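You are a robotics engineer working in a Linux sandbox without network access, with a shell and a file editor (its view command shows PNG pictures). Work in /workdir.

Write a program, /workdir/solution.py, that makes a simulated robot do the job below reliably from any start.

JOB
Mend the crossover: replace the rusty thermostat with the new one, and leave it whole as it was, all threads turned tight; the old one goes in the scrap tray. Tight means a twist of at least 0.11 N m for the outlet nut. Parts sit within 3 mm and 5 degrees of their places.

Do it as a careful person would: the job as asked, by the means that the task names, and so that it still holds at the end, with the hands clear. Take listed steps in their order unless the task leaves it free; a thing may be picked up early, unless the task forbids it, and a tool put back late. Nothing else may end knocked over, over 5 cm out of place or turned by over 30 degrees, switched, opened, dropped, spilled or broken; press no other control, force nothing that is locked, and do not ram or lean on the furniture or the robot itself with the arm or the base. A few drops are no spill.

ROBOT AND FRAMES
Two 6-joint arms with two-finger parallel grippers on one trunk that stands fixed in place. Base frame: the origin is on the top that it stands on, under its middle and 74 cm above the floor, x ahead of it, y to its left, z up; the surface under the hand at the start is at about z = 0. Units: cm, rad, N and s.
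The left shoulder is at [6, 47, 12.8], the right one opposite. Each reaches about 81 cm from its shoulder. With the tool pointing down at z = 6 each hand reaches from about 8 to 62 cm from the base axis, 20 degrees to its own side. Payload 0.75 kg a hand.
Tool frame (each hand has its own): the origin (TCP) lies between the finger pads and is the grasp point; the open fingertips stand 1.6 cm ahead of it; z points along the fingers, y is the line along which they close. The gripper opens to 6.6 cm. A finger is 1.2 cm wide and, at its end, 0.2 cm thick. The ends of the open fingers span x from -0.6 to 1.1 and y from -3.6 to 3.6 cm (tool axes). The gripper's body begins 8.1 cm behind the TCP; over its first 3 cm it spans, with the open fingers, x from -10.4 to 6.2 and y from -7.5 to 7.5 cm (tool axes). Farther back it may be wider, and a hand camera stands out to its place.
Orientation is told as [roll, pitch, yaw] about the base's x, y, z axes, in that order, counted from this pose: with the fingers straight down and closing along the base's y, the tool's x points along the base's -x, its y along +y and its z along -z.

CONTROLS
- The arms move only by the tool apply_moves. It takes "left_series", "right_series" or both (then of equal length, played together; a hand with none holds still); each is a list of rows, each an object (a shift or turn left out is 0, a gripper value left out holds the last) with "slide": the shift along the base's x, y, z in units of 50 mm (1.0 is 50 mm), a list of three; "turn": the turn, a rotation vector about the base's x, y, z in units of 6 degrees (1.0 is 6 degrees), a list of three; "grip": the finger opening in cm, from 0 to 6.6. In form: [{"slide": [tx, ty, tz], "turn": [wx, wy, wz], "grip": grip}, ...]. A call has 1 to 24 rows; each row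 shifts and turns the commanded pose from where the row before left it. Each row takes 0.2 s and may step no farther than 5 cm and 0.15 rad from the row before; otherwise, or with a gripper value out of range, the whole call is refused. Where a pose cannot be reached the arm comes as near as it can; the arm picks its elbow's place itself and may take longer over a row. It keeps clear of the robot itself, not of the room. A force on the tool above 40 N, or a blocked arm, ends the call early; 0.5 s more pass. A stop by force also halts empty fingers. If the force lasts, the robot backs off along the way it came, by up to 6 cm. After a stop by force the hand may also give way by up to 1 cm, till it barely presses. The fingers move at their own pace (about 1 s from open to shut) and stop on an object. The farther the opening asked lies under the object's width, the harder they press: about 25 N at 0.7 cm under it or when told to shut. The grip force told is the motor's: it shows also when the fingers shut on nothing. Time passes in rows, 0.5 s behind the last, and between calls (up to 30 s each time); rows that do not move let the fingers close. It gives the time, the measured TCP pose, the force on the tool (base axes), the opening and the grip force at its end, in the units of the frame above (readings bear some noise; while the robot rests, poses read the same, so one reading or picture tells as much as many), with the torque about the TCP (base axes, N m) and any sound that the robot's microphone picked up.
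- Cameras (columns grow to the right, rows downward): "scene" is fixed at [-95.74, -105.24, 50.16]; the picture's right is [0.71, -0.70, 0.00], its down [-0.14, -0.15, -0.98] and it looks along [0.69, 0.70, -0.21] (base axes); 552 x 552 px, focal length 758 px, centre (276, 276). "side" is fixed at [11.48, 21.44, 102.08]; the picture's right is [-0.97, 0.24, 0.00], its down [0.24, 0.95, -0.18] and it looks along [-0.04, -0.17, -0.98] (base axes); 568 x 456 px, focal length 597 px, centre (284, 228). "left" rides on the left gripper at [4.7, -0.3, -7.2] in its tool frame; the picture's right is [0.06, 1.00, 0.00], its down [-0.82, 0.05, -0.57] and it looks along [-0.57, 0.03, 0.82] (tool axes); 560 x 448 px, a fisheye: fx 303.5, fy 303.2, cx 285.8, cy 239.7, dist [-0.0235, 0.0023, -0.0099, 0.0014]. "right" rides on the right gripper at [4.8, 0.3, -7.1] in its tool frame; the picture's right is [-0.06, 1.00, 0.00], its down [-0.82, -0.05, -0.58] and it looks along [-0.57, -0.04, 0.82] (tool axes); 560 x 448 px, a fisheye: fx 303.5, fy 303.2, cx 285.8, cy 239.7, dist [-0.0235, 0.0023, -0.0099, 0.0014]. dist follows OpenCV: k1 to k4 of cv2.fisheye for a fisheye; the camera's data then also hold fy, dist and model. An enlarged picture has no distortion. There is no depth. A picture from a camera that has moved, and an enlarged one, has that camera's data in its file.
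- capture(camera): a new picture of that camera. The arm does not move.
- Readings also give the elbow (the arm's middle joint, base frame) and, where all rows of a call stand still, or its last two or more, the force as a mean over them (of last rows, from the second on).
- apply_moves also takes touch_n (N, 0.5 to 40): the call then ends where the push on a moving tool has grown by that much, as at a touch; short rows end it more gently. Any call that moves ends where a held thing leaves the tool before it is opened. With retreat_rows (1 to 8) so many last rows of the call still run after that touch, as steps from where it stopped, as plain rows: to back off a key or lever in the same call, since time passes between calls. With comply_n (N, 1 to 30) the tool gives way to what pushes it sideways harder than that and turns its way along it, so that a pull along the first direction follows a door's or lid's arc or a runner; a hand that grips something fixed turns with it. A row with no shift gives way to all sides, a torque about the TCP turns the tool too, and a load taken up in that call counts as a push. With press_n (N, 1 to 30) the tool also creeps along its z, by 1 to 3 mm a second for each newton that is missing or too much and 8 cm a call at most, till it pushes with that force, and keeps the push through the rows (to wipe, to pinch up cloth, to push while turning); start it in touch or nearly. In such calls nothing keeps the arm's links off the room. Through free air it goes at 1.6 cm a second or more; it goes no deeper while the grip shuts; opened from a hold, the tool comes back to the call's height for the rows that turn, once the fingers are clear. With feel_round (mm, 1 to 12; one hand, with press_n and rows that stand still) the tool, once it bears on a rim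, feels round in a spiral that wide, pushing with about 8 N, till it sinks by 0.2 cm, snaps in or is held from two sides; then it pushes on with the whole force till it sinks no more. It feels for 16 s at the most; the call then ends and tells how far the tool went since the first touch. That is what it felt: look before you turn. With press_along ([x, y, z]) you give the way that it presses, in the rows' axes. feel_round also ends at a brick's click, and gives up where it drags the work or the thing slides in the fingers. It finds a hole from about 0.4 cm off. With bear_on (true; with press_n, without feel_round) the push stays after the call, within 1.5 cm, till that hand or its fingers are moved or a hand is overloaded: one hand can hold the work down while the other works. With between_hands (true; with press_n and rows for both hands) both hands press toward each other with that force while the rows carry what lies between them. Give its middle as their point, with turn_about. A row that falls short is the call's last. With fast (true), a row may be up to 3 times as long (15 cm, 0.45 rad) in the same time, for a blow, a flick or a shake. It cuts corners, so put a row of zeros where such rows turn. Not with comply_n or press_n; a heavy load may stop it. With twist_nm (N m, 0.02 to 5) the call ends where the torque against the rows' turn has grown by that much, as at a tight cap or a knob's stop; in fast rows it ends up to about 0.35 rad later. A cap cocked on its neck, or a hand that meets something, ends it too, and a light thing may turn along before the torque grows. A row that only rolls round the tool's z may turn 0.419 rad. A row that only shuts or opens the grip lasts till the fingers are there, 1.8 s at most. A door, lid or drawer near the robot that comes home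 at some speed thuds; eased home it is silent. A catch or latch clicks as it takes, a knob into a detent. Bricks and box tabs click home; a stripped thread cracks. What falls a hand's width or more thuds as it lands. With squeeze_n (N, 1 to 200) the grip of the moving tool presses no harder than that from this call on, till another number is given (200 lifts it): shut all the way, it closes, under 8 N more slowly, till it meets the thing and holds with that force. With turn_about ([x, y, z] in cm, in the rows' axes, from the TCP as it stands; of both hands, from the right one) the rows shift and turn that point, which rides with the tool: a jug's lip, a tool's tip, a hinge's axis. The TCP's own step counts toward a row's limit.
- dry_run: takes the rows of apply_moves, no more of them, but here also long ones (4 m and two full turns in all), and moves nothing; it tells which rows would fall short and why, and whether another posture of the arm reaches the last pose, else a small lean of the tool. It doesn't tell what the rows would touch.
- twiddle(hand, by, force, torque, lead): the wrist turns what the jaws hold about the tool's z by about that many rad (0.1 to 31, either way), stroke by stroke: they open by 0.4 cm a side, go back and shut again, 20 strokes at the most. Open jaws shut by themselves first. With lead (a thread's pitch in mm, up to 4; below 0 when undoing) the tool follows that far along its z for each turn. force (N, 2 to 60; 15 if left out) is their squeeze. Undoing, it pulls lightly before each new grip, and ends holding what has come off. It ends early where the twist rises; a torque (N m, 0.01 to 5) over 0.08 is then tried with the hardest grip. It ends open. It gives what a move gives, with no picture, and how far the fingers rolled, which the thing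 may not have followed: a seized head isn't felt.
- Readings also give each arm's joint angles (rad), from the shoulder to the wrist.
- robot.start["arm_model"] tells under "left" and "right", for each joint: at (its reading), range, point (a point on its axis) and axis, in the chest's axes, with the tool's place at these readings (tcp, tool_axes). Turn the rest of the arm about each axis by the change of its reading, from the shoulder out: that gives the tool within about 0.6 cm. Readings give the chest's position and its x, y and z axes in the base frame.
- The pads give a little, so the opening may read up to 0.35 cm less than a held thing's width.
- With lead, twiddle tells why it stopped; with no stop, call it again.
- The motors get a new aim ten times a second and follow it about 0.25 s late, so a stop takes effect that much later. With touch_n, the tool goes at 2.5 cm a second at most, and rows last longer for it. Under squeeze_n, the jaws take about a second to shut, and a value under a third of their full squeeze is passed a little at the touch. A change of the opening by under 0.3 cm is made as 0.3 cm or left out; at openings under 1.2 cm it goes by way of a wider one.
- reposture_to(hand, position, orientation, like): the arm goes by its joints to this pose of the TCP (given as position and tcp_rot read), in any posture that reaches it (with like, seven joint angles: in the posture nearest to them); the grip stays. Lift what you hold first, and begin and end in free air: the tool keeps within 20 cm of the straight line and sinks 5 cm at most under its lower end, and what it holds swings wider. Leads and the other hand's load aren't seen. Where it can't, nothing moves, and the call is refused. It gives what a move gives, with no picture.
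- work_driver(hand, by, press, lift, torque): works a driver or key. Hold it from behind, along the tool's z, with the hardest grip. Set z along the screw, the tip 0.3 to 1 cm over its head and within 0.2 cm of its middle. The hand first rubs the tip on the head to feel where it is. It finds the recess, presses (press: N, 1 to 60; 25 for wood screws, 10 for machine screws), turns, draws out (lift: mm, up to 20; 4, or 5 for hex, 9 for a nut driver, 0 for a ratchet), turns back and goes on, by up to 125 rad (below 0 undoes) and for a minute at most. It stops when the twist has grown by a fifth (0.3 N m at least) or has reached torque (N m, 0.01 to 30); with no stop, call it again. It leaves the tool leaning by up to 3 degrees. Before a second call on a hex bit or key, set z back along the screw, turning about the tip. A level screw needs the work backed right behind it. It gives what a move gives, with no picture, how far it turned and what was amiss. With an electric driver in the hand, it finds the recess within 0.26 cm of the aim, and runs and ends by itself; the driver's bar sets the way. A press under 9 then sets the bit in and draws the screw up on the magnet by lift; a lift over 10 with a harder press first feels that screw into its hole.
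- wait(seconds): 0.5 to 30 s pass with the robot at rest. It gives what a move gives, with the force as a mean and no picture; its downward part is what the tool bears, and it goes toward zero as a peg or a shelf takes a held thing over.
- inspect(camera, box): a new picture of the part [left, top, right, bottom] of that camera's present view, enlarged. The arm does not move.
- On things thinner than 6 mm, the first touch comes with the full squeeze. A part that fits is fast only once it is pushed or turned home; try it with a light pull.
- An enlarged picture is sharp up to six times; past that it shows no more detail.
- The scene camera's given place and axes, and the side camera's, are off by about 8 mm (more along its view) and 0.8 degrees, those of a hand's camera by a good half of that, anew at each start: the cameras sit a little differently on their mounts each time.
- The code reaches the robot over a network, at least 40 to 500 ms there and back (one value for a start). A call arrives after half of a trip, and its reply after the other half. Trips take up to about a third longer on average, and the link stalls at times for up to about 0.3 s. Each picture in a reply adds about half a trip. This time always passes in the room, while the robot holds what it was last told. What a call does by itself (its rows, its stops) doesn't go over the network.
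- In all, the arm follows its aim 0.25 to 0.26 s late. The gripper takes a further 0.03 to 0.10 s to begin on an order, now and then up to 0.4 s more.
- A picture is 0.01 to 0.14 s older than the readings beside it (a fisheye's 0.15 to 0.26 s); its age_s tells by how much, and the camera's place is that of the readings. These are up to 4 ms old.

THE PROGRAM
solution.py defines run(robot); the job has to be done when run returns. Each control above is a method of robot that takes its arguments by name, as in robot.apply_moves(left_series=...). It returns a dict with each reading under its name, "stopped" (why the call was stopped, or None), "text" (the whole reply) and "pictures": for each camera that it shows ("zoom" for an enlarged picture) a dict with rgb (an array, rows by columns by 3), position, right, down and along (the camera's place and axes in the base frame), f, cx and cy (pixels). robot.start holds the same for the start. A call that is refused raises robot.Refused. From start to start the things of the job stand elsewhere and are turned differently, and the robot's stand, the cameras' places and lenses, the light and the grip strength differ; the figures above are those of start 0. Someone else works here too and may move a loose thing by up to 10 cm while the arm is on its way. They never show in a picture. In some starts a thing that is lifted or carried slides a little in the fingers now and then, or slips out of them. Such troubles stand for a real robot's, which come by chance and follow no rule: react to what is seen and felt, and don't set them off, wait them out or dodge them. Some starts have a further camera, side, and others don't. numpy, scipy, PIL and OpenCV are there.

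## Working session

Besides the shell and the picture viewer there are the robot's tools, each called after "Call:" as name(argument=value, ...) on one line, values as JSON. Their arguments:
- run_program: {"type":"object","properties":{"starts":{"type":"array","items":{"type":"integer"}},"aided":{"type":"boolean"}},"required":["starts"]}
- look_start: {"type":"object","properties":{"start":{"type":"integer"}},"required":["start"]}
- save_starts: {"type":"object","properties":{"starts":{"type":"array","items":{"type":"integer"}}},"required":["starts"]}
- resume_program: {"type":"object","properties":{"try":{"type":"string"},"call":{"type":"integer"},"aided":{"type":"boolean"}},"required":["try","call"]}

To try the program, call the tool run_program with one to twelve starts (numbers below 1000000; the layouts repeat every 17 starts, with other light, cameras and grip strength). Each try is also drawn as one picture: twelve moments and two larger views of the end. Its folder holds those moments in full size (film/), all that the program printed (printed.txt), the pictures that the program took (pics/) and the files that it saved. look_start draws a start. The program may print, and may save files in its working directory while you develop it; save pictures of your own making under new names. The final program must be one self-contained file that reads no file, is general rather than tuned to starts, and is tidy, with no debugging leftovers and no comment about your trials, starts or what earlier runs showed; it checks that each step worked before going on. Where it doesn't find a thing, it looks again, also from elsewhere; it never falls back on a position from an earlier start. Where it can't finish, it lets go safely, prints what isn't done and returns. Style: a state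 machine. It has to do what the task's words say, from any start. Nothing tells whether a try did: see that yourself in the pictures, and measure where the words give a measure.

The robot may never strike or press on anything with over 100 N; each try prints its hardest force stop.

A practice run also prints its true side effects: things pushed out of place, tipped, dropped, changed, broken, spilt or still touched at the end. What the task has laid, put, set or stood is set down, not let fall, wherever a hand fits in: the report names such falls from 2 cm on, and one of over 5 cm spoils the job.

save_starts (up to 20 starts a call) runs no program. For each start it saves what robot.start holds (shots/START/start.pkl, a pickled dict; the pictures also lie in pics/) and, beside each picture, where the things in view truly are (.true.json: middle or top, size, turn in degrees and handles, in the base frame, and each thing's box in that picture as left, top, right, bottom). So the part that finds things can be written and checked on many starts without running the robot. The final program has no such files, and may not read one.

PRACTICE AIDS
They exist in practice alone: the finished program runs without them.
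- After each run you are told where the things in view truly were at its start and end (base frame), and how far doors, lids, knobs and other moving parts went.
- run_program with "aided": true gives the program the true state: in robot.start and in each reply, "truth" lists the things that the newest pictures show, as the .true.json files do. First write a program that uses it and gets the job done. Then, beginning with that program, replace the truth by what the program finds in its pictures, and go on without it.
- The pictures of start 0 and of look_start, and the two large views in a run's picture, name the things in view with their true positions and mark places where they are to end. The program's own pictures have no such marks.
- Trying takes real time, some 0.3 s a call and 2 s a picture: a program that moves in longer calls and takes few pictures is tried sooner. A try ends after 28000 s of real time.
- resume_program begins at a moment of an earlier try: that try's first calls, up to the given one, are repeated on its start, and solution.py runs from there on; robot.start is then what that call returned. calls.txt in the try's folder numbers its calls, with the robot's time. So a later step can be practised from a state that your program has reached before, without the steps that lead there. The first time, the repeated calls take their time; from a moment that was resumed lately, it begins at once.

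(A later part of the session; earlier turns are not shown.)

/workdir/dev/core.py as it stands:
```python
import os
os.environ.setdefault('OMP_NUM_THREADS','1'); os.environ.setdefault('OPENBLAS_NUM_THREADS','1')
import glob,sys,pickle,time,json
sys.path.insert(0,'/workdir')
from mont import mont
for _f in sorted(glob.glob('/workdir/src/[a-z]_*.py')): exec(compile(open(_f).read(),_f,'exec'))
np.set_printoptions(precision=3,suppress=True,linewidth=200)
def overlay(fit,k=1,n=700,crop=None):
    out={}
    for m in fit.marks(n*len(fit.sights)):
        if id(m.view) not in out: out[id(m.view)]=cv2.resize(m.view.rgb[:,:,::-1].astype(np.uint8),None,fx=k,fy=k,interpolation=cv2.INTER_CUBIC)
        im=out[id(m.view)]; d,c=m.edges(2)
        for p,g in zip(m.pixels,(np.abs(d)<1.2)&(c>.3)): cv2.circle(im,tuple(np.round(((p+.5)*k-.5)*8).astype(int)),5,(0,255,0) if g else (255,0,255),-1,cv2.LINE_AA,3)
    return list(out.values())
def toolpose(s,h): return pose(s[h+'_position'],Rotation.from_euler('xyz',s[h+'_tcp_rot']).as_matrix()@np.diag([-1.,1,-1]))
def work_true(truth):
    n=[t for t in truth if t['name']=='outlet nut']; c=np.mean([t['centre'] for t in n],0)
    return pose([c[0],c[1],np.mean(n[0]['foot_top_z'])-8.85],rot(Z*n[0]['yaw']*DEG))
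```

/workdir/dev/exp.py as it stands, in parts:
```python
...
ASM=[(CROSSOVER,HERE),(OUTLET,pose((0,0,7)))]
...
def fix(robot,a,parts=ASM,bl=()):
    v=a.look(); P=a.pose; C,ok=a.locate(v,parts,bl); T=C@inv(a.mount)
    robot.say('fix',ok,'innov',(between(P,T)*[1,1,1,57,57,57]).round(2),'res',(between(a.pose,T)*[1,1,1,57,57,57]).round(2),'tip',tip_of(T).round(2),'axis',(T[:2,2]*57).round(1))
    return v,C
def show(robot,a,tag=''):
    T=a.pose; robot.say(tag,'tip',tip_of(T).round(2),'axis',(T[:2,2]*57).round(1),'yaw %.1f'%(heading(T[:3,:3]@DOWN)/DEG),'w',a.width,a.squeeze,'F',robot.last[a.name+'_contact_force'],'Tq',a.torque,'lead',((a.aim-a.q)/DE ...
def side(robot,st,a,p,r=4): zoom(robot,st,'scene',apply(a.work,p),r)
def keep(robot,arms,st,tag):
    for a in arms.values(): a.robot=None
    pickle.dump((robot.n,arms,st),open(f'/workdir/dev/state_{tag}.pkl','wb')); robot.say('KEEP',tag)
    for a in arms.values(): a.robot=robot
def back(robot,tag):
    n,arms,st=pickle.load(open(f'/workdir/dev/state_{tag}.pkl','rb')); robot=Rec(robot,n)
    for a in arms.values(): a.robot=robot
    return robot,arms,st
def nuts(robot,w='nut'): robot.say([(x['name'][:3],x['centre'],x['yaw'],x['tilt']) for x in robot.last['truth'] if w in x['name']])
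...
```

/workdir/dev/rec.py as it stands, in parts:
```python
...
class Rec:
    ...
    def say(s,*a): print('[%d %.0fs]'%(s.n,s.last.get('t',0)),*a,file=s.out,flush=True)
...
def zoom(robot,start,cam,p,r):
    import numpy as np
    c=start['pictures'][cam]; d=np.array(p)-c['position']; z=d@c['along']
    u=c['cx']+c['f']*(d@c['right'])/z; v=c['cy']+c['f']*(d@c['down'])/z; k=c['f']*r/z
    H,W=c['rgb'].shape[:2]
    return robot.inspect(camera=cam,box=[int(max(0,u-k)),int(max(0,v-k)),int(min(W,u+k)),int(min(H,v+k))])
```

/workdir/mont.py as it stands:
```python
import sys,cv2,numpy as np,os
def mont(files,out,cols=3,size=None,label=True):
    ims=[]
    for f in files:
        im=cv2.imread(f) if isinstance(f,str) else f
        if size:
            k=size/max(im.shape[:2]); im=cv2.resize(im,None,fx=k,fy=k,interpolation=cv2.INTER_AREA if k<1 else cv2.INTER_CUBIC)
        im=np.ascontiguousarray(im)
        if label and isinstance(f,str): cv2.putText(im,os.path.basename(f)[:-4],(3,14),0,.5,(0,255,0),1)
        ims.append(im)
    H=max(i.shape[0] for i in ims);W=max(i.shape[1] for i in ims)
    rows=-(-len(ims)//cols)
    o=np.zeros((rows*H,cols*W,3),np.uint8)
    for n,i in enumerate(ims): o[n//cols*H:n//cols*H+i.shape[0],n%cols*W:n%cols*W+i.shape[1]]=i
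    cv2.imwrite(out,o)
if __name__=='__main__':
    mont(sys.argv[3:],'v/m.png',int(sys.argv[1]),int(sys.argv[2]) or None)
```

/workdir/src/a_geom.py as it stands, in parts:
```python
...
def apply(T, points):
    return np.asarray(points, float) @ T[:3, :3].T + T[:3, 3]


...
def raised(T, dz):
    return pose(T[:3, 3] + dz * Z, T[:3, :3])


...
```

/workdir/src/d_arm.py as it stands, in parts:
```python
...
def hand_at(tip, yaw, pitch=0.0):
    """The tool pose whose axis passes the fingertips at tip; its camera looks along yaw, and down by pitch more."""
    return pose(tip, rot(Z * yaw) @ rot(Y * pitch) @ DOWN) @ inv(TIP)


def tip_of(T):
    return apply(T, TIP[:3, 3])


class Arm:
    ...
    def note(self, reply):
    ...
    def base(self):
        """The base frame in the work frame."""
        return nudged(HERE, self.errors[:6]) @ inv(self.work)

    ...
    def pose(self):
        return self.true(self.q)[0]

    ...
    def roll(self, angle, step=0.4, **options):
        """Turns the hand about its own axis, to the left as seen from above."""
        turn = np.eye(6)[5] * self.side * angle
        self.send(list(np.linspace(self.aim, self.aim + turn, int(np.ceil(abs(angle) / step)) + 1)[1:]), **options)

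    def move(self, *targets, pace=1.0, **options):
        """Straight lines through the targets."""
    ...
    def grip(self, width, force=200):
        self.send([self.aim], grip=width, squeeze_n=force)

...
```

```bash
cd /workdir && cat runs/014_start*/dev.txt | cut -c1-180; python3 mont.py 4 340 $(ls runs/014_start15/pics/*.png | tail -8)
```

```text
[61 88s] rolled tip [-5.59  0.01  8.89] axis [ 0.1 -0. ] yaw 121.8 w 1.36 32.7 F [-1.9, 7.7, -0.1] Tq [-0.48 -0.01  0.01] lead [-0.1 -1.  -0.3 -0.   0.1  0.8]
[62 89s] pulled tip [-5.64  0.    8.92] axis [-0.1 -0.1] yaw 122.1 w 1.36 33.2 F [0.2, 1.3, -9.2] Tq [0.23 0.1  0.06] lead [-0.1 -1.4 -0.9  0.   0.6 -0.3]
[63 89s] [('out', [16.6, 1.8, 8.7], 144.0, 0), ('out', [17.4, -9.4, 8.4], -86.0, 0)]
[67 97s] rolled tip [-5.57 -0.14  8.92] axis [ 0.1 -0.2] yaw 120.4 w 1.2 32.6 F [-1.0, -2.0, 2.0] Tq [0.16 0.23 0.  ] lead [-0.2 -1.2 -0.5 -0.1  0.1  0.5]
[68 98s] pulled tip [-5.51 -0.13  9.09] axis [ 0.1 -0.2] yaw 120.5 w 1.2 33.3 F [2.6, -9.4, -0.7] Tq [0.28 0.14 0.07] lead [-0.1 -1.4 -0.6  0.   0.5 -0.1]
[69 98s] [('out', [16.6, 1.8, 8.8], 4.0, 0), ('out', [17.4, -9.4, 8.4], -86.0, 0)]
[73 107s] rolled tip [-5.62  0.01  8.98] axis [ 0.1 -0. ] yaw 120.2 w 1.2 33.3 F [-2.3, 5.6, 0.2] Tq [-0.27 -0.19 -0.04] lead [-0.  -1.  -0.6 -0.   0.2  0.8]
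[74 108s] pulled tip [-5.58  0.01  9.13] axis [ 0.1 -0. ] yaw 120.2 w 1.2 33.1 F [1.3, -4.2, -9.9] Tq [0.25 0.1  0.03] lead [-0.1 -1.4 -0.7  0.   0.5 -0.1]
[75 108s] [('out', [16.6, 1.8, 8.9], -116.0, 0), ('out', [17.4, -9.4, 8.4], -86.0, 0)]
[79 116s] rolled tip [-5.64  0.04  8.88] axis [-0.2  0. ] yaw 120.3 w 1.48 33.0 F [-0.7, 1.0, 2.4] Tq [-0.28 -0.07 -0.02] lead [-0.1 -1.3 -0.5  0.1  0.   0.7]
[80 117s] pulled tip [-5.64  0.04  8.88] axis [-0.2  0. ] yaw 120.6 w 1.48 33.4 F [0.2, -2.3, -11.8] Tq [ 0.25 -0.01  0.01] lead [-0.1 -1.4 -1.   0.   0.8 -0.3]
[81 117s] [('out', [16.6, 1.8, 9.0], 124.0, 0), ('out', [17.4, -9.4, 8.4], -86.0, 0)]
[85 126s] rolled tip [-5.59  0.01  8.89] axis [ 0.1 -0. ] yaw 120.4 w 1.6 32.9 F [1.3, -4.3, 5.3] Tq [-0.29 -0.02  0.03] lead [-0.1 -1.1 -0.5 -0.   0.2  0.7]
[86 127s] pulled tip [-5.63  0.    8.89] axis [-0. -0.] yaw 120.6 w 1.6 33.1 F [1.0, -3.1, -11.7] Tq [0.26 0.1  0.03] lead [-0.1 -1.4 -1.   0.   0.7 -0.3]
[87 127s] [('out', [16.6, 1.8, 9.1], 4.0, 0), ('out', [17.4, -9.4, 8.4], -86.0, 0)]
[91 135s] rolled tip [-5.59 -0.01  9.01] axis [ 0.1 -0.1] yaw 120.1 w 1.58 33.2 F [-1.2, 1.5, 3.0] Tq [-0.32 -0.18 -0.06] lead [-0.1 -1.  -0.4 -0.   0.1  0.9]
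[92 136s] pulled tip [-5.62 -0.02  9.07] axis [ 0.  -0.1] yaw 120.2 w 1.56 32.7 F [-0.6, 0.6, -10.7] Tq [ 0.16  0.05 -0.02] lead [-0.1 -1.4 -0.8  0.   0.6 -0.1]
[93 136s] [('out', [16.6, 1.8, 9.1], -112.0, 0), ('out', [17.4, -9.4, 8.4], -86.0, 0)]
[97 144s] rolled tip [-5.63 -0.02  8.98] axis [-0.1 -0.1] yaw 120.2 w 1.48 33.1 F [-0.1, -1.1, 1.6] Tq [-0.2  -0.1  -0.04] lead [-0.1 -1.2 -0.5 -0.1  0.1  0.8]
[98 146s] pulled tip [-5.65  0.07  9.29] axis [-0.3 -0.1] yaw 120.2 w 1.48 33.2 F [1.6, -7.6, 1.5] Tq [ 0.33  0.04 -0.01] lead [ 0.  -1.4 -0.3  0.  -0.   0.1]
[99 146s] [('out', [16.7, 1.8, 9.4], 124.0, 1), ('out', [17.4, -9.4, 8.4], -86.0, 0)]
[99 146s] KEEP free
[101 147s] fix True innov [ 0.04 -0.05  0.08  0.02 -0.17 -0.6 ] res [-0.   -0.01  0.01  0.02 -0.04 -0.01] tip [-5.7   0.12 10.6 ] axis [-0.7 -0.2]
[102 147s] [('out', [16.7, 1.9, 10.7], 124.0, 1), ('out', [17.4, -9.4, 8.4], -86.0, 0)]
[102 147s] KEEP free2
```

View /workdir/v/m.png

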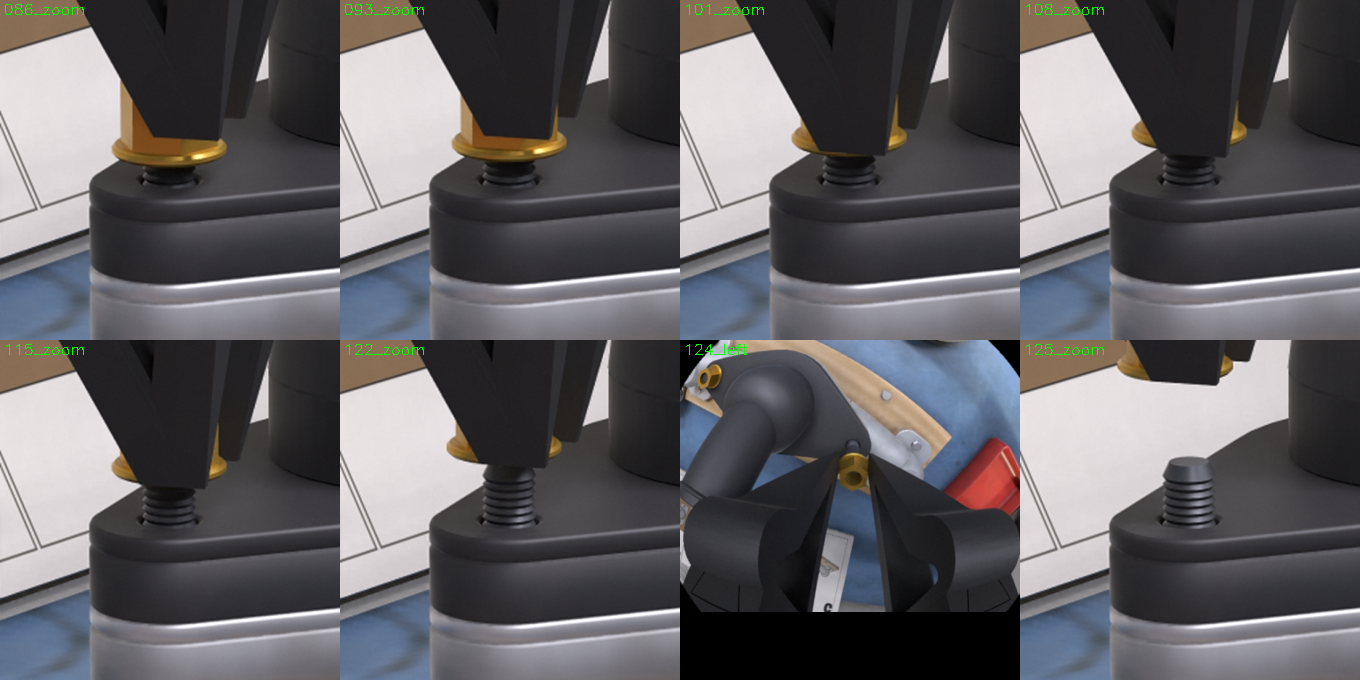

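```bash
cd /workdir
cat >> dev/exp.py <<'E'
def undo(robot,st,a,sx,mid,turned=0,parts=ASM):
    for k in range(14):
        if k or turned: a.move(hand_at((sx,0,8.65+.125*turned/360),(mid-120)*DEG))
        a.grip(0,200); a.roll(241*DEG); turned+=240; z=tip_of(a.pose)[2]; show(robot,a,'rolled')
        if turned>2000:
            a.move(raised(a.pose,.45)); show(robot,a,'pulled')
            if tip_of(a.pose)[2]-z>.27: break
        a.grip(2.3); a.roll(-241*DEG)
E
cat > solution.py <<'E'
import sys; sys.path.insert(0,'/workdir/dev')
from exp import *
def run(robot):
    robot,arms,st=back(robot,'nut2'); a=arms['left']; sx=-5.6
    undo(robot,st,a,sx,24,720)
    a.move(raised(a.pose,1.5)); fix(robot,a); side(robot,st,a,(sx,0,9.5),2.5); nuts(robot)
    keep(robot,arms,st,'free')
    a.move(hand_at((sx,0,10),144*DEG)); fix(robot,a)
    a.move(hand_at((sx,0,9.1),144*DEG),pace=.2); show(robot,a,'on'); side(robot,st,a,(sx,0,9.5),2.5); nuts(robot)
    for k in range(9):
        a.roll(-241*DEG); show(robot,a,'rolled'); side(robot,st,a,(sx,0,9.5),2.5); nuts(robot)
        if k==0: a.move(raised(a.pose,.45)); show(robot,a,'pulled'); a.move(hand_at((sx,0,9.2),-96*DEG))
        a.grip(2.3); a.roll(241*DEG); a.move(hand_at((sx,0,9.35-.083*k),144*DEG)); a.grip(0)
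    keep(robot,arms,st,'near')
    for k in range(20):
        a.roll(-15*DEG); show(robot,a)
        if a.width>1.3: break
    side(robot,st,a,(sx,0,9.5),2.5); nuts(robot)
E
```

```text
(no output)
```

Call:
resume_program(try="013_start15", call=59, aided=true)

```text
start 15: the program ran to its end; ended at 245 s after 102 calls; force stops 0; side effects: ts nut is still touched; picture: runs/015_start15/film.png
truly, at the start (base frame, cm): new thermostat middle [25.2, -21.7, 2.0], turned -10.0 degrees; water outlet middle [17.6, -3.8, 10.9], turned -86.0 degrees; outlet nut middle [16.6, 1.8, 8.4], turned -86.0 degrees; outlet nut middle [17.4, -9.4, 8.4], turned -86.0 degrees; scrap top [11.4, 24.9, 0.0], turned -86.0 degrees; thermostat leaflet middle [45.2, -5.2, 12.8], turned -78.0 degrees; thermostat holder middle [14.4, -31.1, 1.2], turned -86.0 degrees; scrap tray middle [11.4, 24.9, 1.3], turned -86.0 degrees
truly, at the end (base frame, cm): new thermostat middle [25.2, -21.7, 2.0], turned -10.0 degrees; water outlet middle [17.6, -3.8, 10.9], turned -86.0 degrees; outlet nut middle [16.6, 1.8, 8.4], turned 134.0 degrees; outlet nut middle [17.4, -9.4, 8.4], turned -86.0 degrees; scrap top [11.4, 24.9, 0.0], turned -86.0 degrees; thermostat holder middle [14.4, -31.1, 1.2], turned -86.0 degrees; scrap tray middle [11.4, 24.9, 1.3], turned -86.0 degrees; thermostat leaflet middle [45.2, -5.2, 12.8], turned -78.0 degrees
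```

```bash
cd /workdir && cat runs/015_start*/dev.txt | sed 's/, (.out., \[17.4.*//; s/Tq \[[^]]*\]//' | cut -c1-180; python3 mont.py 6 240 $(ls runs/015_start15/pics/*.png | tail -12)
```

```text
[62 90s] rolled tip [-5.64  0.    8.89] axis [-0.1 -0.1] yaw 144.5 w 1.2 32.9 F [0.3, 0.5, 4.2]  lead [-0.  -1.1 -0.5 -0.1  0.1  0.6]
[67 99s] rolled tip [-5.55 -0.08  9.13] axis [ 0.1 -0. ] yaw 144.5 w 1.2 32.6 F [0.9, -1.5, 1.9]  lead [-0.2 -1.  -0.4 -0.1  0.1  0.4]
[72 108s] rolled tip [-5.53 -0.    9.19] axis [ 0.2 -0.1] yaw 144.9 w 1.2 32.7 F [-0.5, 0.8, 1.4]  lead [-0.1 -1.2 -0.4 -0.1  0.1  0.2]
[77 117s] rolled tip [-5.61  0.01  9.28] axis [ 0.1 -0. ] yaw 144.4 w 1.2 33.4 F [0.6, -2.1, 4.1]  lead [-0.1 -1.  -0.5 -0.1  0.   0.7]
[82 126s] rolled tip [-5.58 -0.04  9.22] axis [-0.   0.1] yaw 144.4 w 1.2 32.9 F [0.3, 0.4, -0.2]  lead [-0.2 -1.2 -0.4  0.   0.1  0.5]
[87 135s] rolled tip [-5.63  0.04  9.31] axis [-0.   0.1] yaw 144.4 w 1.2 33.1 F [1.9, -5.1, 4.9]  lead [-0.1 -1.1 -0.6  0.   0.2  0.6]
[88 136s] pulled tip [-5.63  0.04  9.31] axis [-0.   0.1] yaw 144.7 w 1.2 32.9 F [1.6, -5.3, -10.2]  lead [-0.1 -1.4 -1.   0.   0.9 -0.3]
[93 146s] rolled tip [-5.59  0.05  9.37] axis [0.  0.1] yaw 144.4 w 1.2 32.7 F [-1.6, 2.5, -0.2]  lead [-0.1 -1.2 -0.6  0.   0.3  0.6]
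[94 148s] pulled tip [-5.64 -0.    9.66] axis [-0.3 -0.1] yaw 144.5 w 1.2 32.9 F [0.7, -4.3, 0.3]  lead [-0.1 -1.4 -0.5 -0.1 -0.  -0.1]
[96 149s] fix True innov [ 0.02 -0.02  0.03  0.19  0.02 -0.38] res [ 0.   -0.01  0.01  0.13  0.05  0.04] tip [-5.62 -0.05 10.97] axis [-0.8 -0. ]
[97 149s] [('out', [16.5, 1.7, 10.8], 149.0, 1)
[97 149s] KEEP free
[99 151s] fix True innov [ 0.02  0.    0.06 -0.03 -0.2  -0.14] res [-0.01 -0.    0.01 -0.03 -0.11 -0.08] tip [-5.63 -0.02  9.94] axis [ 0.  -0.1]
[100 154s] on tip [-5.66  0.06  9.4 ] axis [-0.1  0.2] yaw 144.3 w 1.2 33.4 F [-0.2, 2.1, 5.1]  lead [-0.1 -1.  -0.1  0.3 -0.5 -0.4]
[101 154s] [('out', [16.6, 1.8, 9.2], 149.0, 0)
[102 157s] rolled tip [-5.61 -0.05  9.31] axis [ 0.1 -0.1] yaw -96.3 w 1.2 32.8 F [-0.7, -0.9, 2.3]  lead [-0.1 -1.  -0.3 -0.  -0.2 -0.7]
[103 157s] [('out', [16.6, 1.8, 9.1], -92.0, 0)
[104 158s] pulled tip [-5.61 -0.05  9.31] axis [ 0.1 -0.1] yaw -96.3 w 1.2 33.5 F [-0.4, -2.3, -10.5]  lead [-0.1 -1.4 -1.   0.   0.9 -0. ]
[110 170s] rolled tip [-5.59 -0.03  9.34] axis [ 0.1 -0.1] yaw -96.4 w 1.2 33.4 F [-0.6, 3.3, -3.9]  lead [-0.1 -1.2 -0.6  0.   0.2 -0.6]
[111 170s] [('out', [16.6, 1.8, 9.0], 28.0, 0)
[116 180s] rolled tip [-5.6  -0.08  9.06] axis [-0.  -0.3] yaw -96.2 w 1.2 33.4 F [0.9, -3.1, 0.1]  lead [-0.1 -1.3 -0.7 -0.2  0.3 -0.7]
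[117 180s] [('out', [16.6, 1.8, 8.9], 148.0, 0)
[122 189s] rolled tip [-5.57 -0.03  8.97] axis [-0.1 -0.2] yaw -96.5 w 1.2 33.1 F [0.0, -0.2, -2.9]  lead [-0.1 -1.4 -0.5 -0.   0.3 -0.5]
[123 189s] [('out', [16.6, 1.8, 8.8], -92.0, 0)
[128 198s] rolled tip [-5.63 -0.04  8.91] axis [-0.2 -0.2] yaw -96.4 w 1.2 32.9 F [0.8, -3.9, 1.8]  lead [-0.1 -1.3 -0.6 -0.   0.2 -0.6]
[129 198s] [('out', [16.6, 1.8, 8.7], 28.0, 0)
[134 207s] rolled tip [-5.58 -0.01  8.85] axis [-0.  -0.1] yaw -96.4 w 1.2 32.7 F [-0.7, 4.1, -4.3]  lead [-0.1 -1.3 -0.6  0.   0.3 -0.6]
[135 207s] [('out', [16.6, 1.8, 8.7], 148.0, 0)
[140 217s] rolled tip [-5.61 -0.04  8.78] axis [-0.1 -0.2] yaw -96.3 w 1.2 32.4 F [1.7, -4.2, 0.3]  lead [-0.1 -1.3 -0.5 -0.   0.3 -0.7]
[141 217s] [('out', [16.6, 1.8, 8.6], -92.0, 0)
[146 227s] rolled tip [-5.57  0.12  8.78] axis [-0.   0.2] yaw -96.1 w 1.2 32.8 F [1.9, -3.5, -2.2]  lead [-0.1 -1.3 -0.5  0.4  0.2 -1. ]
[147 227s] [('out', [16.6, 1.8, 8.5], 28.0, 0)
[152 236s] rolled tip [-5.59 -0.03  8.57] axis [-0.1 -0.2] yaw -96.1 w 1.2 33.1 F [-1.3, 3.4, 0.1]  lead [-0.1 -1.3 -0.6 -0.   0.3 -0.9]
[153 236s] [('out', [16.6, 1.8, 8.4], 148.0, 0)
[157 242s] KEEP near
[158 243s]  tip [-5.6   0.    8.57] axis [-0.1 -0. ] yaw 130.7 w 1.2 33.1 F [0.6, -8.7, 2.3]  lead [-0.1 -1.3 -0.5  0.   0.2 -1.7]
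[159 244s]  tip [-5.57 -0.1   8.51] axis [ 0.  -0.3] yaw 115.8 w 1.3 33.3 F [-2.0, 3.3, 0.1]  lead [-0.1 -1.3 -0.6 -0.3  0.4 -1.7]
[160 245s]  tip [-5.56 -0.29  8.51] axis [-0.1 -0.2] yaw 99.8 w 1.32 33.0 F [-2.6, 2.2, -0.9]  lead [-0.4 -1.3 -0.6 -0.1  0.3 -1. ]
[161 245s] [('out', [16.6, 1.8, 8.4], 134.0, 0)
```

View /workdir/v/m.png

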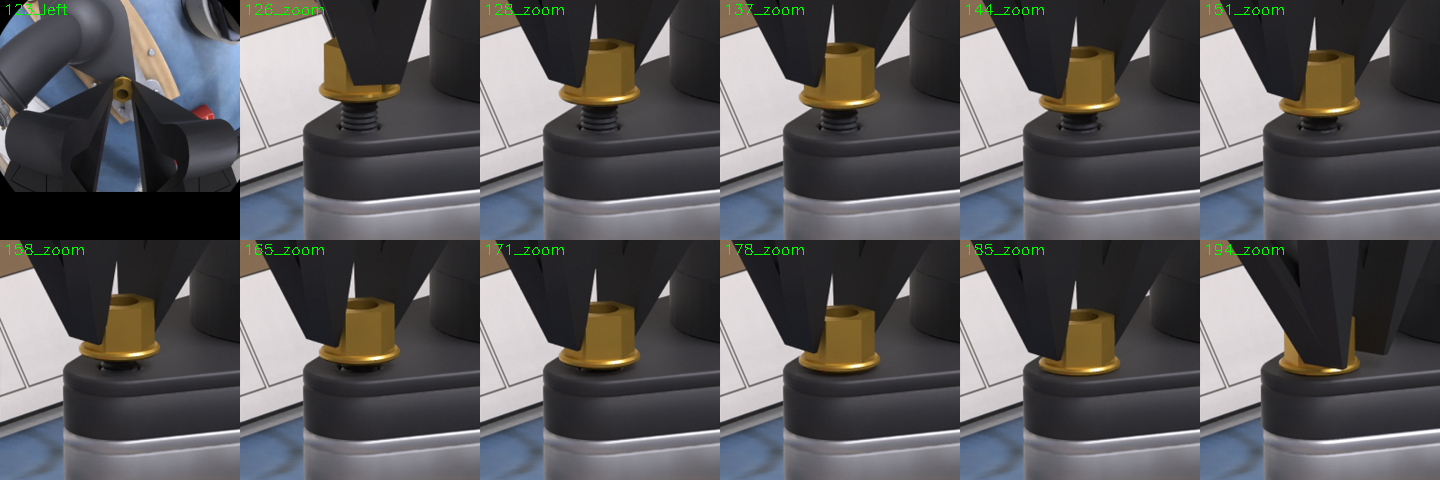

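```bash
cd /workdir && cat > solution.py <<'E'
import sys; sys.path.insert(0,'/workdir/dev')
from exp import *
def run(robot):
    robot,arms,st=back(robot,'near'); a=arms['left']; sx=-5.6
    def step(d):
        a.roll(d*DEG); a.note(robot.wait(seconds=1)); robot.say('q6 %.1f lead %.2f w %.2f tz %.2f'%(a.q[5]/DEG,(a.aim-a.q)[5]/DEG,a.width,a.torque[2]))
    step(-4); step(-4)
    for k in range(16): step(-1)
    fix(robot,a); nuts(robot)
    for k in range(16): step(1)
    fix(robot,a); nuts(robot)
E
```

```text
(no output)
```

Call:
resume_program(try="015_start15", call=157, aided=true)

```text
start 15: the program ran to its end; ended at 324 s after 70 calls; force stops 0; side effects: ts nut is still touched; picture: runs/016_start15/film.png
truly, at the start (base frame, cm): new thermostat middle [25.2, -21.7, 2.0], turned -10.0 degrees; water outlet middle [17.6, -3.8, 10.9], turned -86.0 degrees; outlet nut middle [16.6, 1.8, 8.4], turned -86.0 degrees; outlet nut middle [17.4, -9.4, 8.4], turned -86.0 degrees; scrap top [11.4, 24.9, 0.0], turned -86.0 degrees; thermostat leaflet middle [45.2, -5.2, 12.8], turned -78.0 degrees; thermostat holder middle [14.4, -31.1, 1.2], turned -86.0 degrees; scrap tray middle [11.4, 24.9, 1.3], turned -86.0 degrees
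truly, at the end (base frame, cm): new thermostat middle [25.2, -21.7, 2.0], turned -10.0 degrees; water outlet middle [17.5, -3.8, 10.9], turned -86.0 degrees; outlet nut middle [16.6, 1.8, 8.4], turned 135.0 degrees; outlet nut middle [17.4, -9.4, 8.4], turned -86.0 degrees; scrap top [11.4, 24.9, 0.0], turned -86.0 degrees; thermostat holder middle [14.4, -31.1, 1.2], turned -86.0 degrees; scrap tray middle [11.4, 24.9, 1.3], turned -86.0 degrees; thermostat leaflet middle [45.2, -5.2, 12.8], turned -78.0 degrees
```

```bash
cd /workdir && cat runs/016_start*/dev.txt | cut -c1-150
```

```text
[159 245s] q6 131.1 lead -0.71 w 1.20 tz 0.14
[161 247s] q6 127.4 lead -1.04 w 1.20 tz 0.20
[163 249s] q6 126.3 lead -0.90 w 1.20 tz 0.20
[165 252s] q6 125.3 lead -0.92 w 1.20 tz 0.22
[167 254s] q6 124.6 lead -1.23 w 1.20 tz 0.19
[169 256s] q6 123.6 lead -1.20 w 1.20 tz 0.22
[171 259s] q6 122.7 lead -1.34 w 1.20 tz 0.22
[173 261s] q6 121.8 lead -1.43 w 1.22 tz 0.26
[175 264s] q6 120.6 lead -1.22 w 1.22 tz 0.23
[177 266s] q6 119.6 lead -1.19 w 1.22 tz 0.25
[179 268s] q6 118.8 lead -1.39 w 1.22 tz 0.23
[181 271s] q6 117.8 lead -1.42 w 1.22 tz 0.34
[183 273s] q6 116.7 lead -1.33 w 1.24 tz 0.29
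[185 275s] q6 115.9 lead -1.52 w 1.24 tz 0.38
[187 278s] q6 114.5 lead -1.09 w 1.24 tz 0.36
[189 280s] q6 114.1 lead -1.69 w 1.24 tz 0.40
[191 282s] q6 113.2 lead -1.83 w 1.24 tz 0.37
[193 285s] q6 111.8 lead -1.40 w 1.26 tz 0.26
[194 285s] fix True innov [-0.03 -0.06  0.   -0.02 -0.04 -0.06] res [-0.01 -0.01  0.    0.02 -0.07 -0.  ] tip [-5.59 -0.02  8.57] axis [ 0.1 -0.2]
[194 285s] [('out', [16.6, 1.8, 8.4], 134.0, 0), ('out', [17.4, -9.4, 8.4], -86.0, 0)]
[196 288s] q6 112.0 lead -0.63 w 1.26 tz 0.18
[198 290s] q6 112.7 lead -0.32 w 1.24 tz 0.14
[200 292s] q6 113.6 lead -0.23 w 1.24 tz 0.14
[202 295s] q6 114.6 lead -0.21 w 1.22 tz 0.09
[204 297s] q6 115.7 lead -0.30 w 1.22 tz 0.05
[206 300s] q6 116.5 lead -0.10 w 1.20 tz 0.09
[208 302s] q6 117.3 lead 0.10 w 1.20 tz 0.01
[210 304s] q6 118.4 lead 0.01 w 1.20 tz 0.02
[212 307s] q6 119.0 lead 0.38 w 1.20 tz -0.07
[214 309s] q6 119.8 lead 0.58 w 1.20 tz -0.14
[216 312s] q6 120.5 lead 0.89 w 1.20 tz -0.18
[218 314s] q6 121.7 lead 0.69 w 1.20 tz -0.20
[220 316s] q6 122.6 lead 0.77 w 1.20 tz -0.18
[222 319s] q6 123.6 lead 0.80 w 1.20 tz -0.21
[224 321s] q6 124.4 lead 1.00 w 1.20 tz -0.25
[226 323s] q6 125.2 lead 1.19 w 1.22 tz -0.25
[227 323s] fix True innov [ 0.04  0.    0.02  0.04 -0.15  0.06] res [ 0.01 -0.    0.01  0.03 -0.07  0.02] tip [-5.57 -0.04  8.6 ] axis [ 0.  -0.1]
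[227 323s] [('out', [16.6, 1.8, 8.4], 135.0, 0), ('out', [17.4, -9.4, 8.4], -86.0, 0)]
```

```bash
cd /workdir
cat > solution.py <<'E'
import sys; sys.path.insert(0,'/workdir/dev')
from exp import *
def run(robot):
    robot,arms,st=back(robot,'free'); a=arms['left']; b=arms['right']; C=[(CROSSOVER,HERE)]
    def home(a): a.move(raised(a.pose,20-tip_of(a.pose)[2]),a.base@hand_at((22,a.side*28,24),0))
    def park(a,x,y,yaw):
        a.move(raised(a.pose,3),hand_at((x,y,14),yaw),hand_at((x,y,3),yaw)); fix(robot,a)
        a.move(hand_at((x,y,.15),yaw),pace=.3); show(robot,a,'down'); a.grip(2.6); a.move(hand_at((x,y,4),yaw)); fix(robot,a); nuts(robot); home(a)
    park(a,-14,10.5,170*DEG)
    b.move(hand_at((5.6,0,17),90*DEG),grip=2.3); fix(robot,b)
    b.move(hand_at((5.6,0,10),30*DEG),pace=.5); fix(robot,b)
    b.move(hand_at((5.6,0,8.65),30*DEG),pace=.3)
    undo(robot,st,b,5.6,150); b.move(raised(b.pose,1.5)); b.roll(-240*DEG); park(b,7,10.5,10*DEG)
    keep(robot,arms,st,'nutsoff')
    y=90*DEG
    b.move(hand_at((0,0,19),y),grip=6.6); b.move(hand_at((0,0,12),y),pace=.5); fix(robot,b)
    b.move(hand_at((0,.35,8.9),y),pace=.3); b.grip(0); show(robot,b,'outlet'); fix(robot,b); side(robot,st,b,(0,0,12),9)
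    b.move(raised(b.pose,3.5),pace=.2); show(robot,b,'lifted'); fix(robot,b,C,[(OUTLET,inv(b.pose@b.mount)@pose((0,0,10.5)),.3)]); side(robot,st,b,(0,0,10),8); nuts(robot,'water')
    b.move(raised(b.pose,4),hand_at((18,-12,16),y),hand_at((18,-12,4),y)); b.move(hand_at((18,-12,1.7),y),pace=.3); show(robot,b,'down'); b.grip(6.6); home(b)
    keep(robot,arms,st,'open')
    for p,yaw,pitch in (((0,0,11),90,0),((0,0,11),0,0),((0,0,11),180,0),((0,1,12),90,33),((0,-1,9.5),90,-30)):
        a.move(hand_at(p,yaw*DEG,pitch*DEG)); fix(robot,a,C); robot.inspect(camera='left',box=[170,90,400,320])
    side(robot,st,a,(0,0,8),4); zoom(robot,st,'side',apply(a.work,(0,0,7)),7) if 'side' in st['pictures'] else 0
    for t in robot.last['truth']: robot.say(t)
    keep(robot,arms,st,'open2')
E
```

```text
(no output)
```

Call:
resume_program(try="015_start15", call=97, aided=true)

```text
start 15: the program ran to its end; ended at 334 s after 98 calls; force stops 0; side effects: none; picture: runs/017_start15/film.png
truly, at the start (base frame, cm): new thermostat middle [25.2, -21.7, 2.0], turned -10.0 degrees; water outlet middle [17.6, -3.8, 10.9], turned -86.0 degrees; outlet nut middle [16.6, 1.8, 8.4], turned -86.0 degrees; outlet nut middle [17.4, -9.4, 8.4], turned -86.0 degrees; scrap top [11.4, 24.9, 0.0], turned -86.0 degrees; thermostat leaflet middle [45.2, -5.2, 12.8], turned -78.0 degrees; thermostat holder middle [14.4, -31.1, 1.2], turned -86.0 degrees; scrap tray middle [11.4, 24.9, 1.3], turned -86.0 degrees
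truly, at the end (base frame, cm): new thermostat middle [25.2, -21.7, 2.0], turned -10.0 degrees; outlet seal middle [17.0, -3.8, 6.9], turned -86.0 degrees; water outlet middle [6.4, -22.7, 3.9], turned -86.0 degrees; outlet nut middle [26.4, 10.8, 0.1], turned 175.0 degrees; outlet nut middle [28.0, -10.2, 0.1], turned 14.0 degrees; rusty thermostat middle [17.0, -3.8, 6.2], turned -86.0 degrees; scrap top [11.4, 24.9, 0.0], turned -86.0 degrees; thermostat holder middle [14.4, -31.1, 1.2], turned -86.0 degrees; thermostat leaflet middle [45.2, -5.2, 12.8], turned -78.0 degrees; scrap tray middle [11.4, 24.9, 1.3], turned -86.0 degrees
```

```bash
cd /workdir && cat runs/017_start*/dev.txt | sed 's/Tq \[[^]]*\]//; s/res \[[^]]*\]//' | cut -c1-170; python3 mont.py 4 380 $(ls runs/017_start15/pics/*.png | tail -16)
```

```text
[99 154s] fix True innov [ 0.06 -0.02 -0.18  0.1   0.42 -0.08]  tip [-14.09  10.59   2.84] axis [-0.5 -0.1]
[100 157s] down tip [-14.01  10.43   0.31] axis [-0.1  0.1] yaw 170.1 w 1.2 32.7 F [-0.9, -2.0, 3.0]  lead [-0.2 -0.8 -0.5  0.2 -0.1 -0.3]
[103 160s] fix True innov [ 0.    0.02 -0.03 -0.    0.34 -0.09]  tip [-14.03  10.51   3.74] axis [-0.6 -0.2]
[103 160s] [('out', [26.4, 10.8, 0.1], 175.0, 0), ('out', [17.4, -9.4, 8.4], -86.0, 0)]
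[106 168s] fix True innov [-0.02  0.02  0.08  0.07  0.16 -0.02]  tip [ 5.64  0.04 17.13] axis [-0.3 -0.2]
[108 172s] fix True innov [ 0.04  0.1  -0.02  0.22  0.01  0.03]  tip [5.88 0.11 9.85] axis [0.5 0. ]
[111 178s] rolled tip [ 5.53 -0.04  8.61] axis [ 0.1 -0.2] yaw -89.7 w 1.2 32.5 F [-0.6, -0.9, -0.3]  lead [-0.1 -1.1 -0.3  0.   0.  -0.7]
[116 187s] rolled tip [ 5.53 -0.02  8.69] axis [-0.  -0.1] yaw -89.8 w 1.2 33.1 F [-1.0, -2.1, 0.4]  lead [-0.1 -1.  -0.4  0.   0.1 -0.9]
[121 196s] rolled tip [ 5.53 -0.02  8.9 ] axis [-0.1 -0. ] yaw -89.8 w 1.2 33.2 F [-1.1, -2.6, 1.4]  lead [-0.1 -0.9 -0.4  0.   0.1 -0.9]
[126 205s] rolled tip [ 5.57 -0.04  8.96] axis [ 0.  -0.1] yaw -89.7 w 1.2 32.3 F [-0.6, -1.2, 3.2]  lead [-0.1 -0.9 -0.4  0.1 -0.1 -0.7]
[131 214s] rolled tip [5.57 0.05 9.08] axis [-0.  -0.1] yaw -89.8 w 1.2 33.1 F [-1.0, -1.4, 2.3]  lead [ 0.  -0.9 -0.3  0.  -0.1 -0.7]
[136 223s] rolled tip [ 5.53 -0.02  9.16] axis [-0.1 -0. ] yaw -89.8 w 1.2 32.5 F [0.2, 2.7, 2.4]  lead [-0.1 -0.9 -0.3  0.   0.1 -0.8]
[141 232s] rolled tip [ 5.54 -0.05  9.22] axis [-0.  -0.1] yaw -89.6 w 1.2 32.9 F [-3.2, -4.9, 1.2]  lead [-0.1 -0.9 -0.4 -0.  -0.  -0.6]
[146 242s] rolled tip [ 5.58 -0.11  9.24] axis [-0.  -0.1] yaw -89.9 w 1.2 33.1 F [-1.7, -1.5, 2.6]  lead [-0.2 -0.9 -0.5 -0.   0.1 -1. ]
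[151 251s] rolled tip [ 5.53 -0.05  9.35] axis [-0.1 -0.1] yaw -89.8 w 1.2 32.9 F [-0.8, -0.7, 0.5]  lead [-0.1 -0.9 -0.4  0.   0.1 -0.8]
[152 252s] pulled tip [5.55 0.05 9.79] axis [ 0.2 -0.2] yaw -89.8 w 1.2 33.6 F [3.7, 7.4, 1.7]  lead [ 0.  -1.1 -0.2  0.1 -0.2  0.1]
[156 260s] fix True innov [ 0.02 -0.14 -0.16 -0.06 -0.32  0.04]  tip [ 7.15 10.42  2.8 ] axis [ 0.5 -0.1]
[157 264s] down tip [ 7.11 10.47  0.17] axis [0.1 0. ] yaw 10.3 w 1.2 33.1 F [-4.1, -4.5, -1.1]  lead [-0.1 -0.9 -0.7  0.1  0.2  0.2]
[160 267s] fix True innov [-0.06  0.06  0.12  0.11  0.31 -0.05]  tip [ 6.89 10.57  3.9 ] axis [-0.1 -0.1]
[160 267s] [('out', [26.4, 10.8, 0.1], 175.0, 0), ('out', [28.0, -10.2, 0.1], 14.0, 0)]
[161 272s] KEEP nutsoff
[164 279s] fix True innov [ 0.05 -0.09 -0.11 -0.17 -0.21 -0.  ]  tip [ 0.1   0.06 11.81] axis [ 0.4 -0.1]
[166 284s] outlet tip [0.02 0.44 8.87] axis [0.  0.1] yaw 90.0 w 4.88 33.5 F [0.5, -1.6, 1.1]  lead [ 0.1 -1.1 -0.5  0.1  0.2  0. ]
[167 284s] fix True innov [-0.02  0.08  0.07 -0.05 -0.06 -0.08]  tip [0.   0.51 8.94] axis [0.1 0. ]
[169 288s] lifted tip [-0.05  0.47 12.24] axis [ 0.2 -0.1] yaw 89.7 w 4.88 33.5 F [-0.8, -1.8, -2.5]  lead [-0.1 -1.4 -0.3 -0.1  0.  -0.3]
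[170 288s] fix True innov [ 0.02  0.03 -0.02  0.05  0.01  0.13]  tip [-0.02  0.49 12.22] axis [ 0.2 -0.1]
[171 288s] [('wat', [17.6, -3.8, 14.2], -86.0, 0)]
[174 298s] down tip [ 17.96 -12.     1.89] axis [0.2 0.1] yaw 90.1 w 4.88 32.9 F [-2.1, -4.5, 7.6]  lead [-0.2 -0.2 -0.1  0.2 -0.5 -0.1]
[177 307s] KEEP open
[179 312s] fix True innov [ 0.04 -0.13 -0.02  0.34 -0.19 -0.19]  tip [-0.1  -0.13 10.98] axis [-0.1  0.3]
[182 316s] fix True innov [-0.03  0.1   0.08 -0.34  0.29  0.17]  tip [ 0.02  0.1  10.97] axis [-0.5 -0.3]
[186 324s] fix True innov [ 0.01  0.06  0.07  0.16  0.03 -0.01]  tip [-0.06  0.06 10.84] axis [-0.2  0.2]
[189 329s] fix True innov [-0.01 -0.05  0.    0.   -0.17  0.06]  tip [-0.17  1.08 11.89] axis [ -0. -31.]
[192 333s] fix False innov [-0.  0.  0. -0.  0.  0.]  tip [-0.01 -1.18  9.4 ] axis [-0.1 28.3]
[195 333s] {'name': 'new thermostat', 'centre': [25.2, -21.7, 2.0], 'size': [5.4, 5.4, 4.8], 'yaw': -10.0, 'tilt': 0, 'foot_top_z': [-0.4, 4.4]}
[195 333s] {'name': 'outlet seal', 'centre': [17.0, -3.8, 6.9], 'size': [5.3, 5.3, 1.0], 'yaw': -86.0, 'tilt': 0, 'foot_top_z': [6.4, 7.4]}
[195 333s] {'name': 'water outlet', 'centre': [6.4, -22.7, 3.9], 'size': [13.6, 8.1, 8.7], 'yaw': -86.0, 'tilt': 0, 'foot_top_z': [-0.4, 8.2]}
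[195 333s] {'name': 'outlet nut', 'centre': [26.4, 10.8, 0.1], 'size': [1.6, 1.6, 1.1], 'yaw': 175.0, 'tilt': 0, 'foot_top_z': [-0.4, 0.7]}
[195 333s] {'name': 'outlet nut', 'centre': [28.0, -10.2, 0.1], 'size': [1.6, 1.6, 1.1], 'yaw': 14.0, 'tilt': 0, 'foot_top_z': [-0.4, 0.7]}
[195 333s] {'name': 'rusty thermostat', 'centre': [17.0, -3.8, 6.2], 'size': [5.4, 5.4, 4.8], 'yaw': -86.0, 'tilt': 0, 'foot_top_z': [3.8, 8.6]}
[195 333s] {'name': 'scrap', 'top': [11.4, 24.9, 0.0], 'size': [14.4, 12.4], 'yaw': -86.0}
[195 333s] {'name': 'thermostat holder', 'centre': [14.4, -31.1, 1.2], 'size': [8.0, 8.0, 3.2], 'yaw': -86.0, 'tilt': 0, 'foot_top_z': [-0.4, 2.8]}
[195 333s] {'name': 'thermostat leaflet', 'centre': [45.2, -5.2, 12.8], 'size': [42.0, 19.3, 26.5], 'yaw': -78.0, 'tilt': 0, 'foot_top_z': [-0.4, 26.1]}
[195 333s] {'name': 'scrap tray', 'centre': [11.4, 24.9, 1.3], 'size': [15.0, 13.0, 3.4], 'yaw': -86.0, 'tilt': 0, 'foot_top_z': [-0.4, 3.0]}
[195 333s] KEEP open2
```

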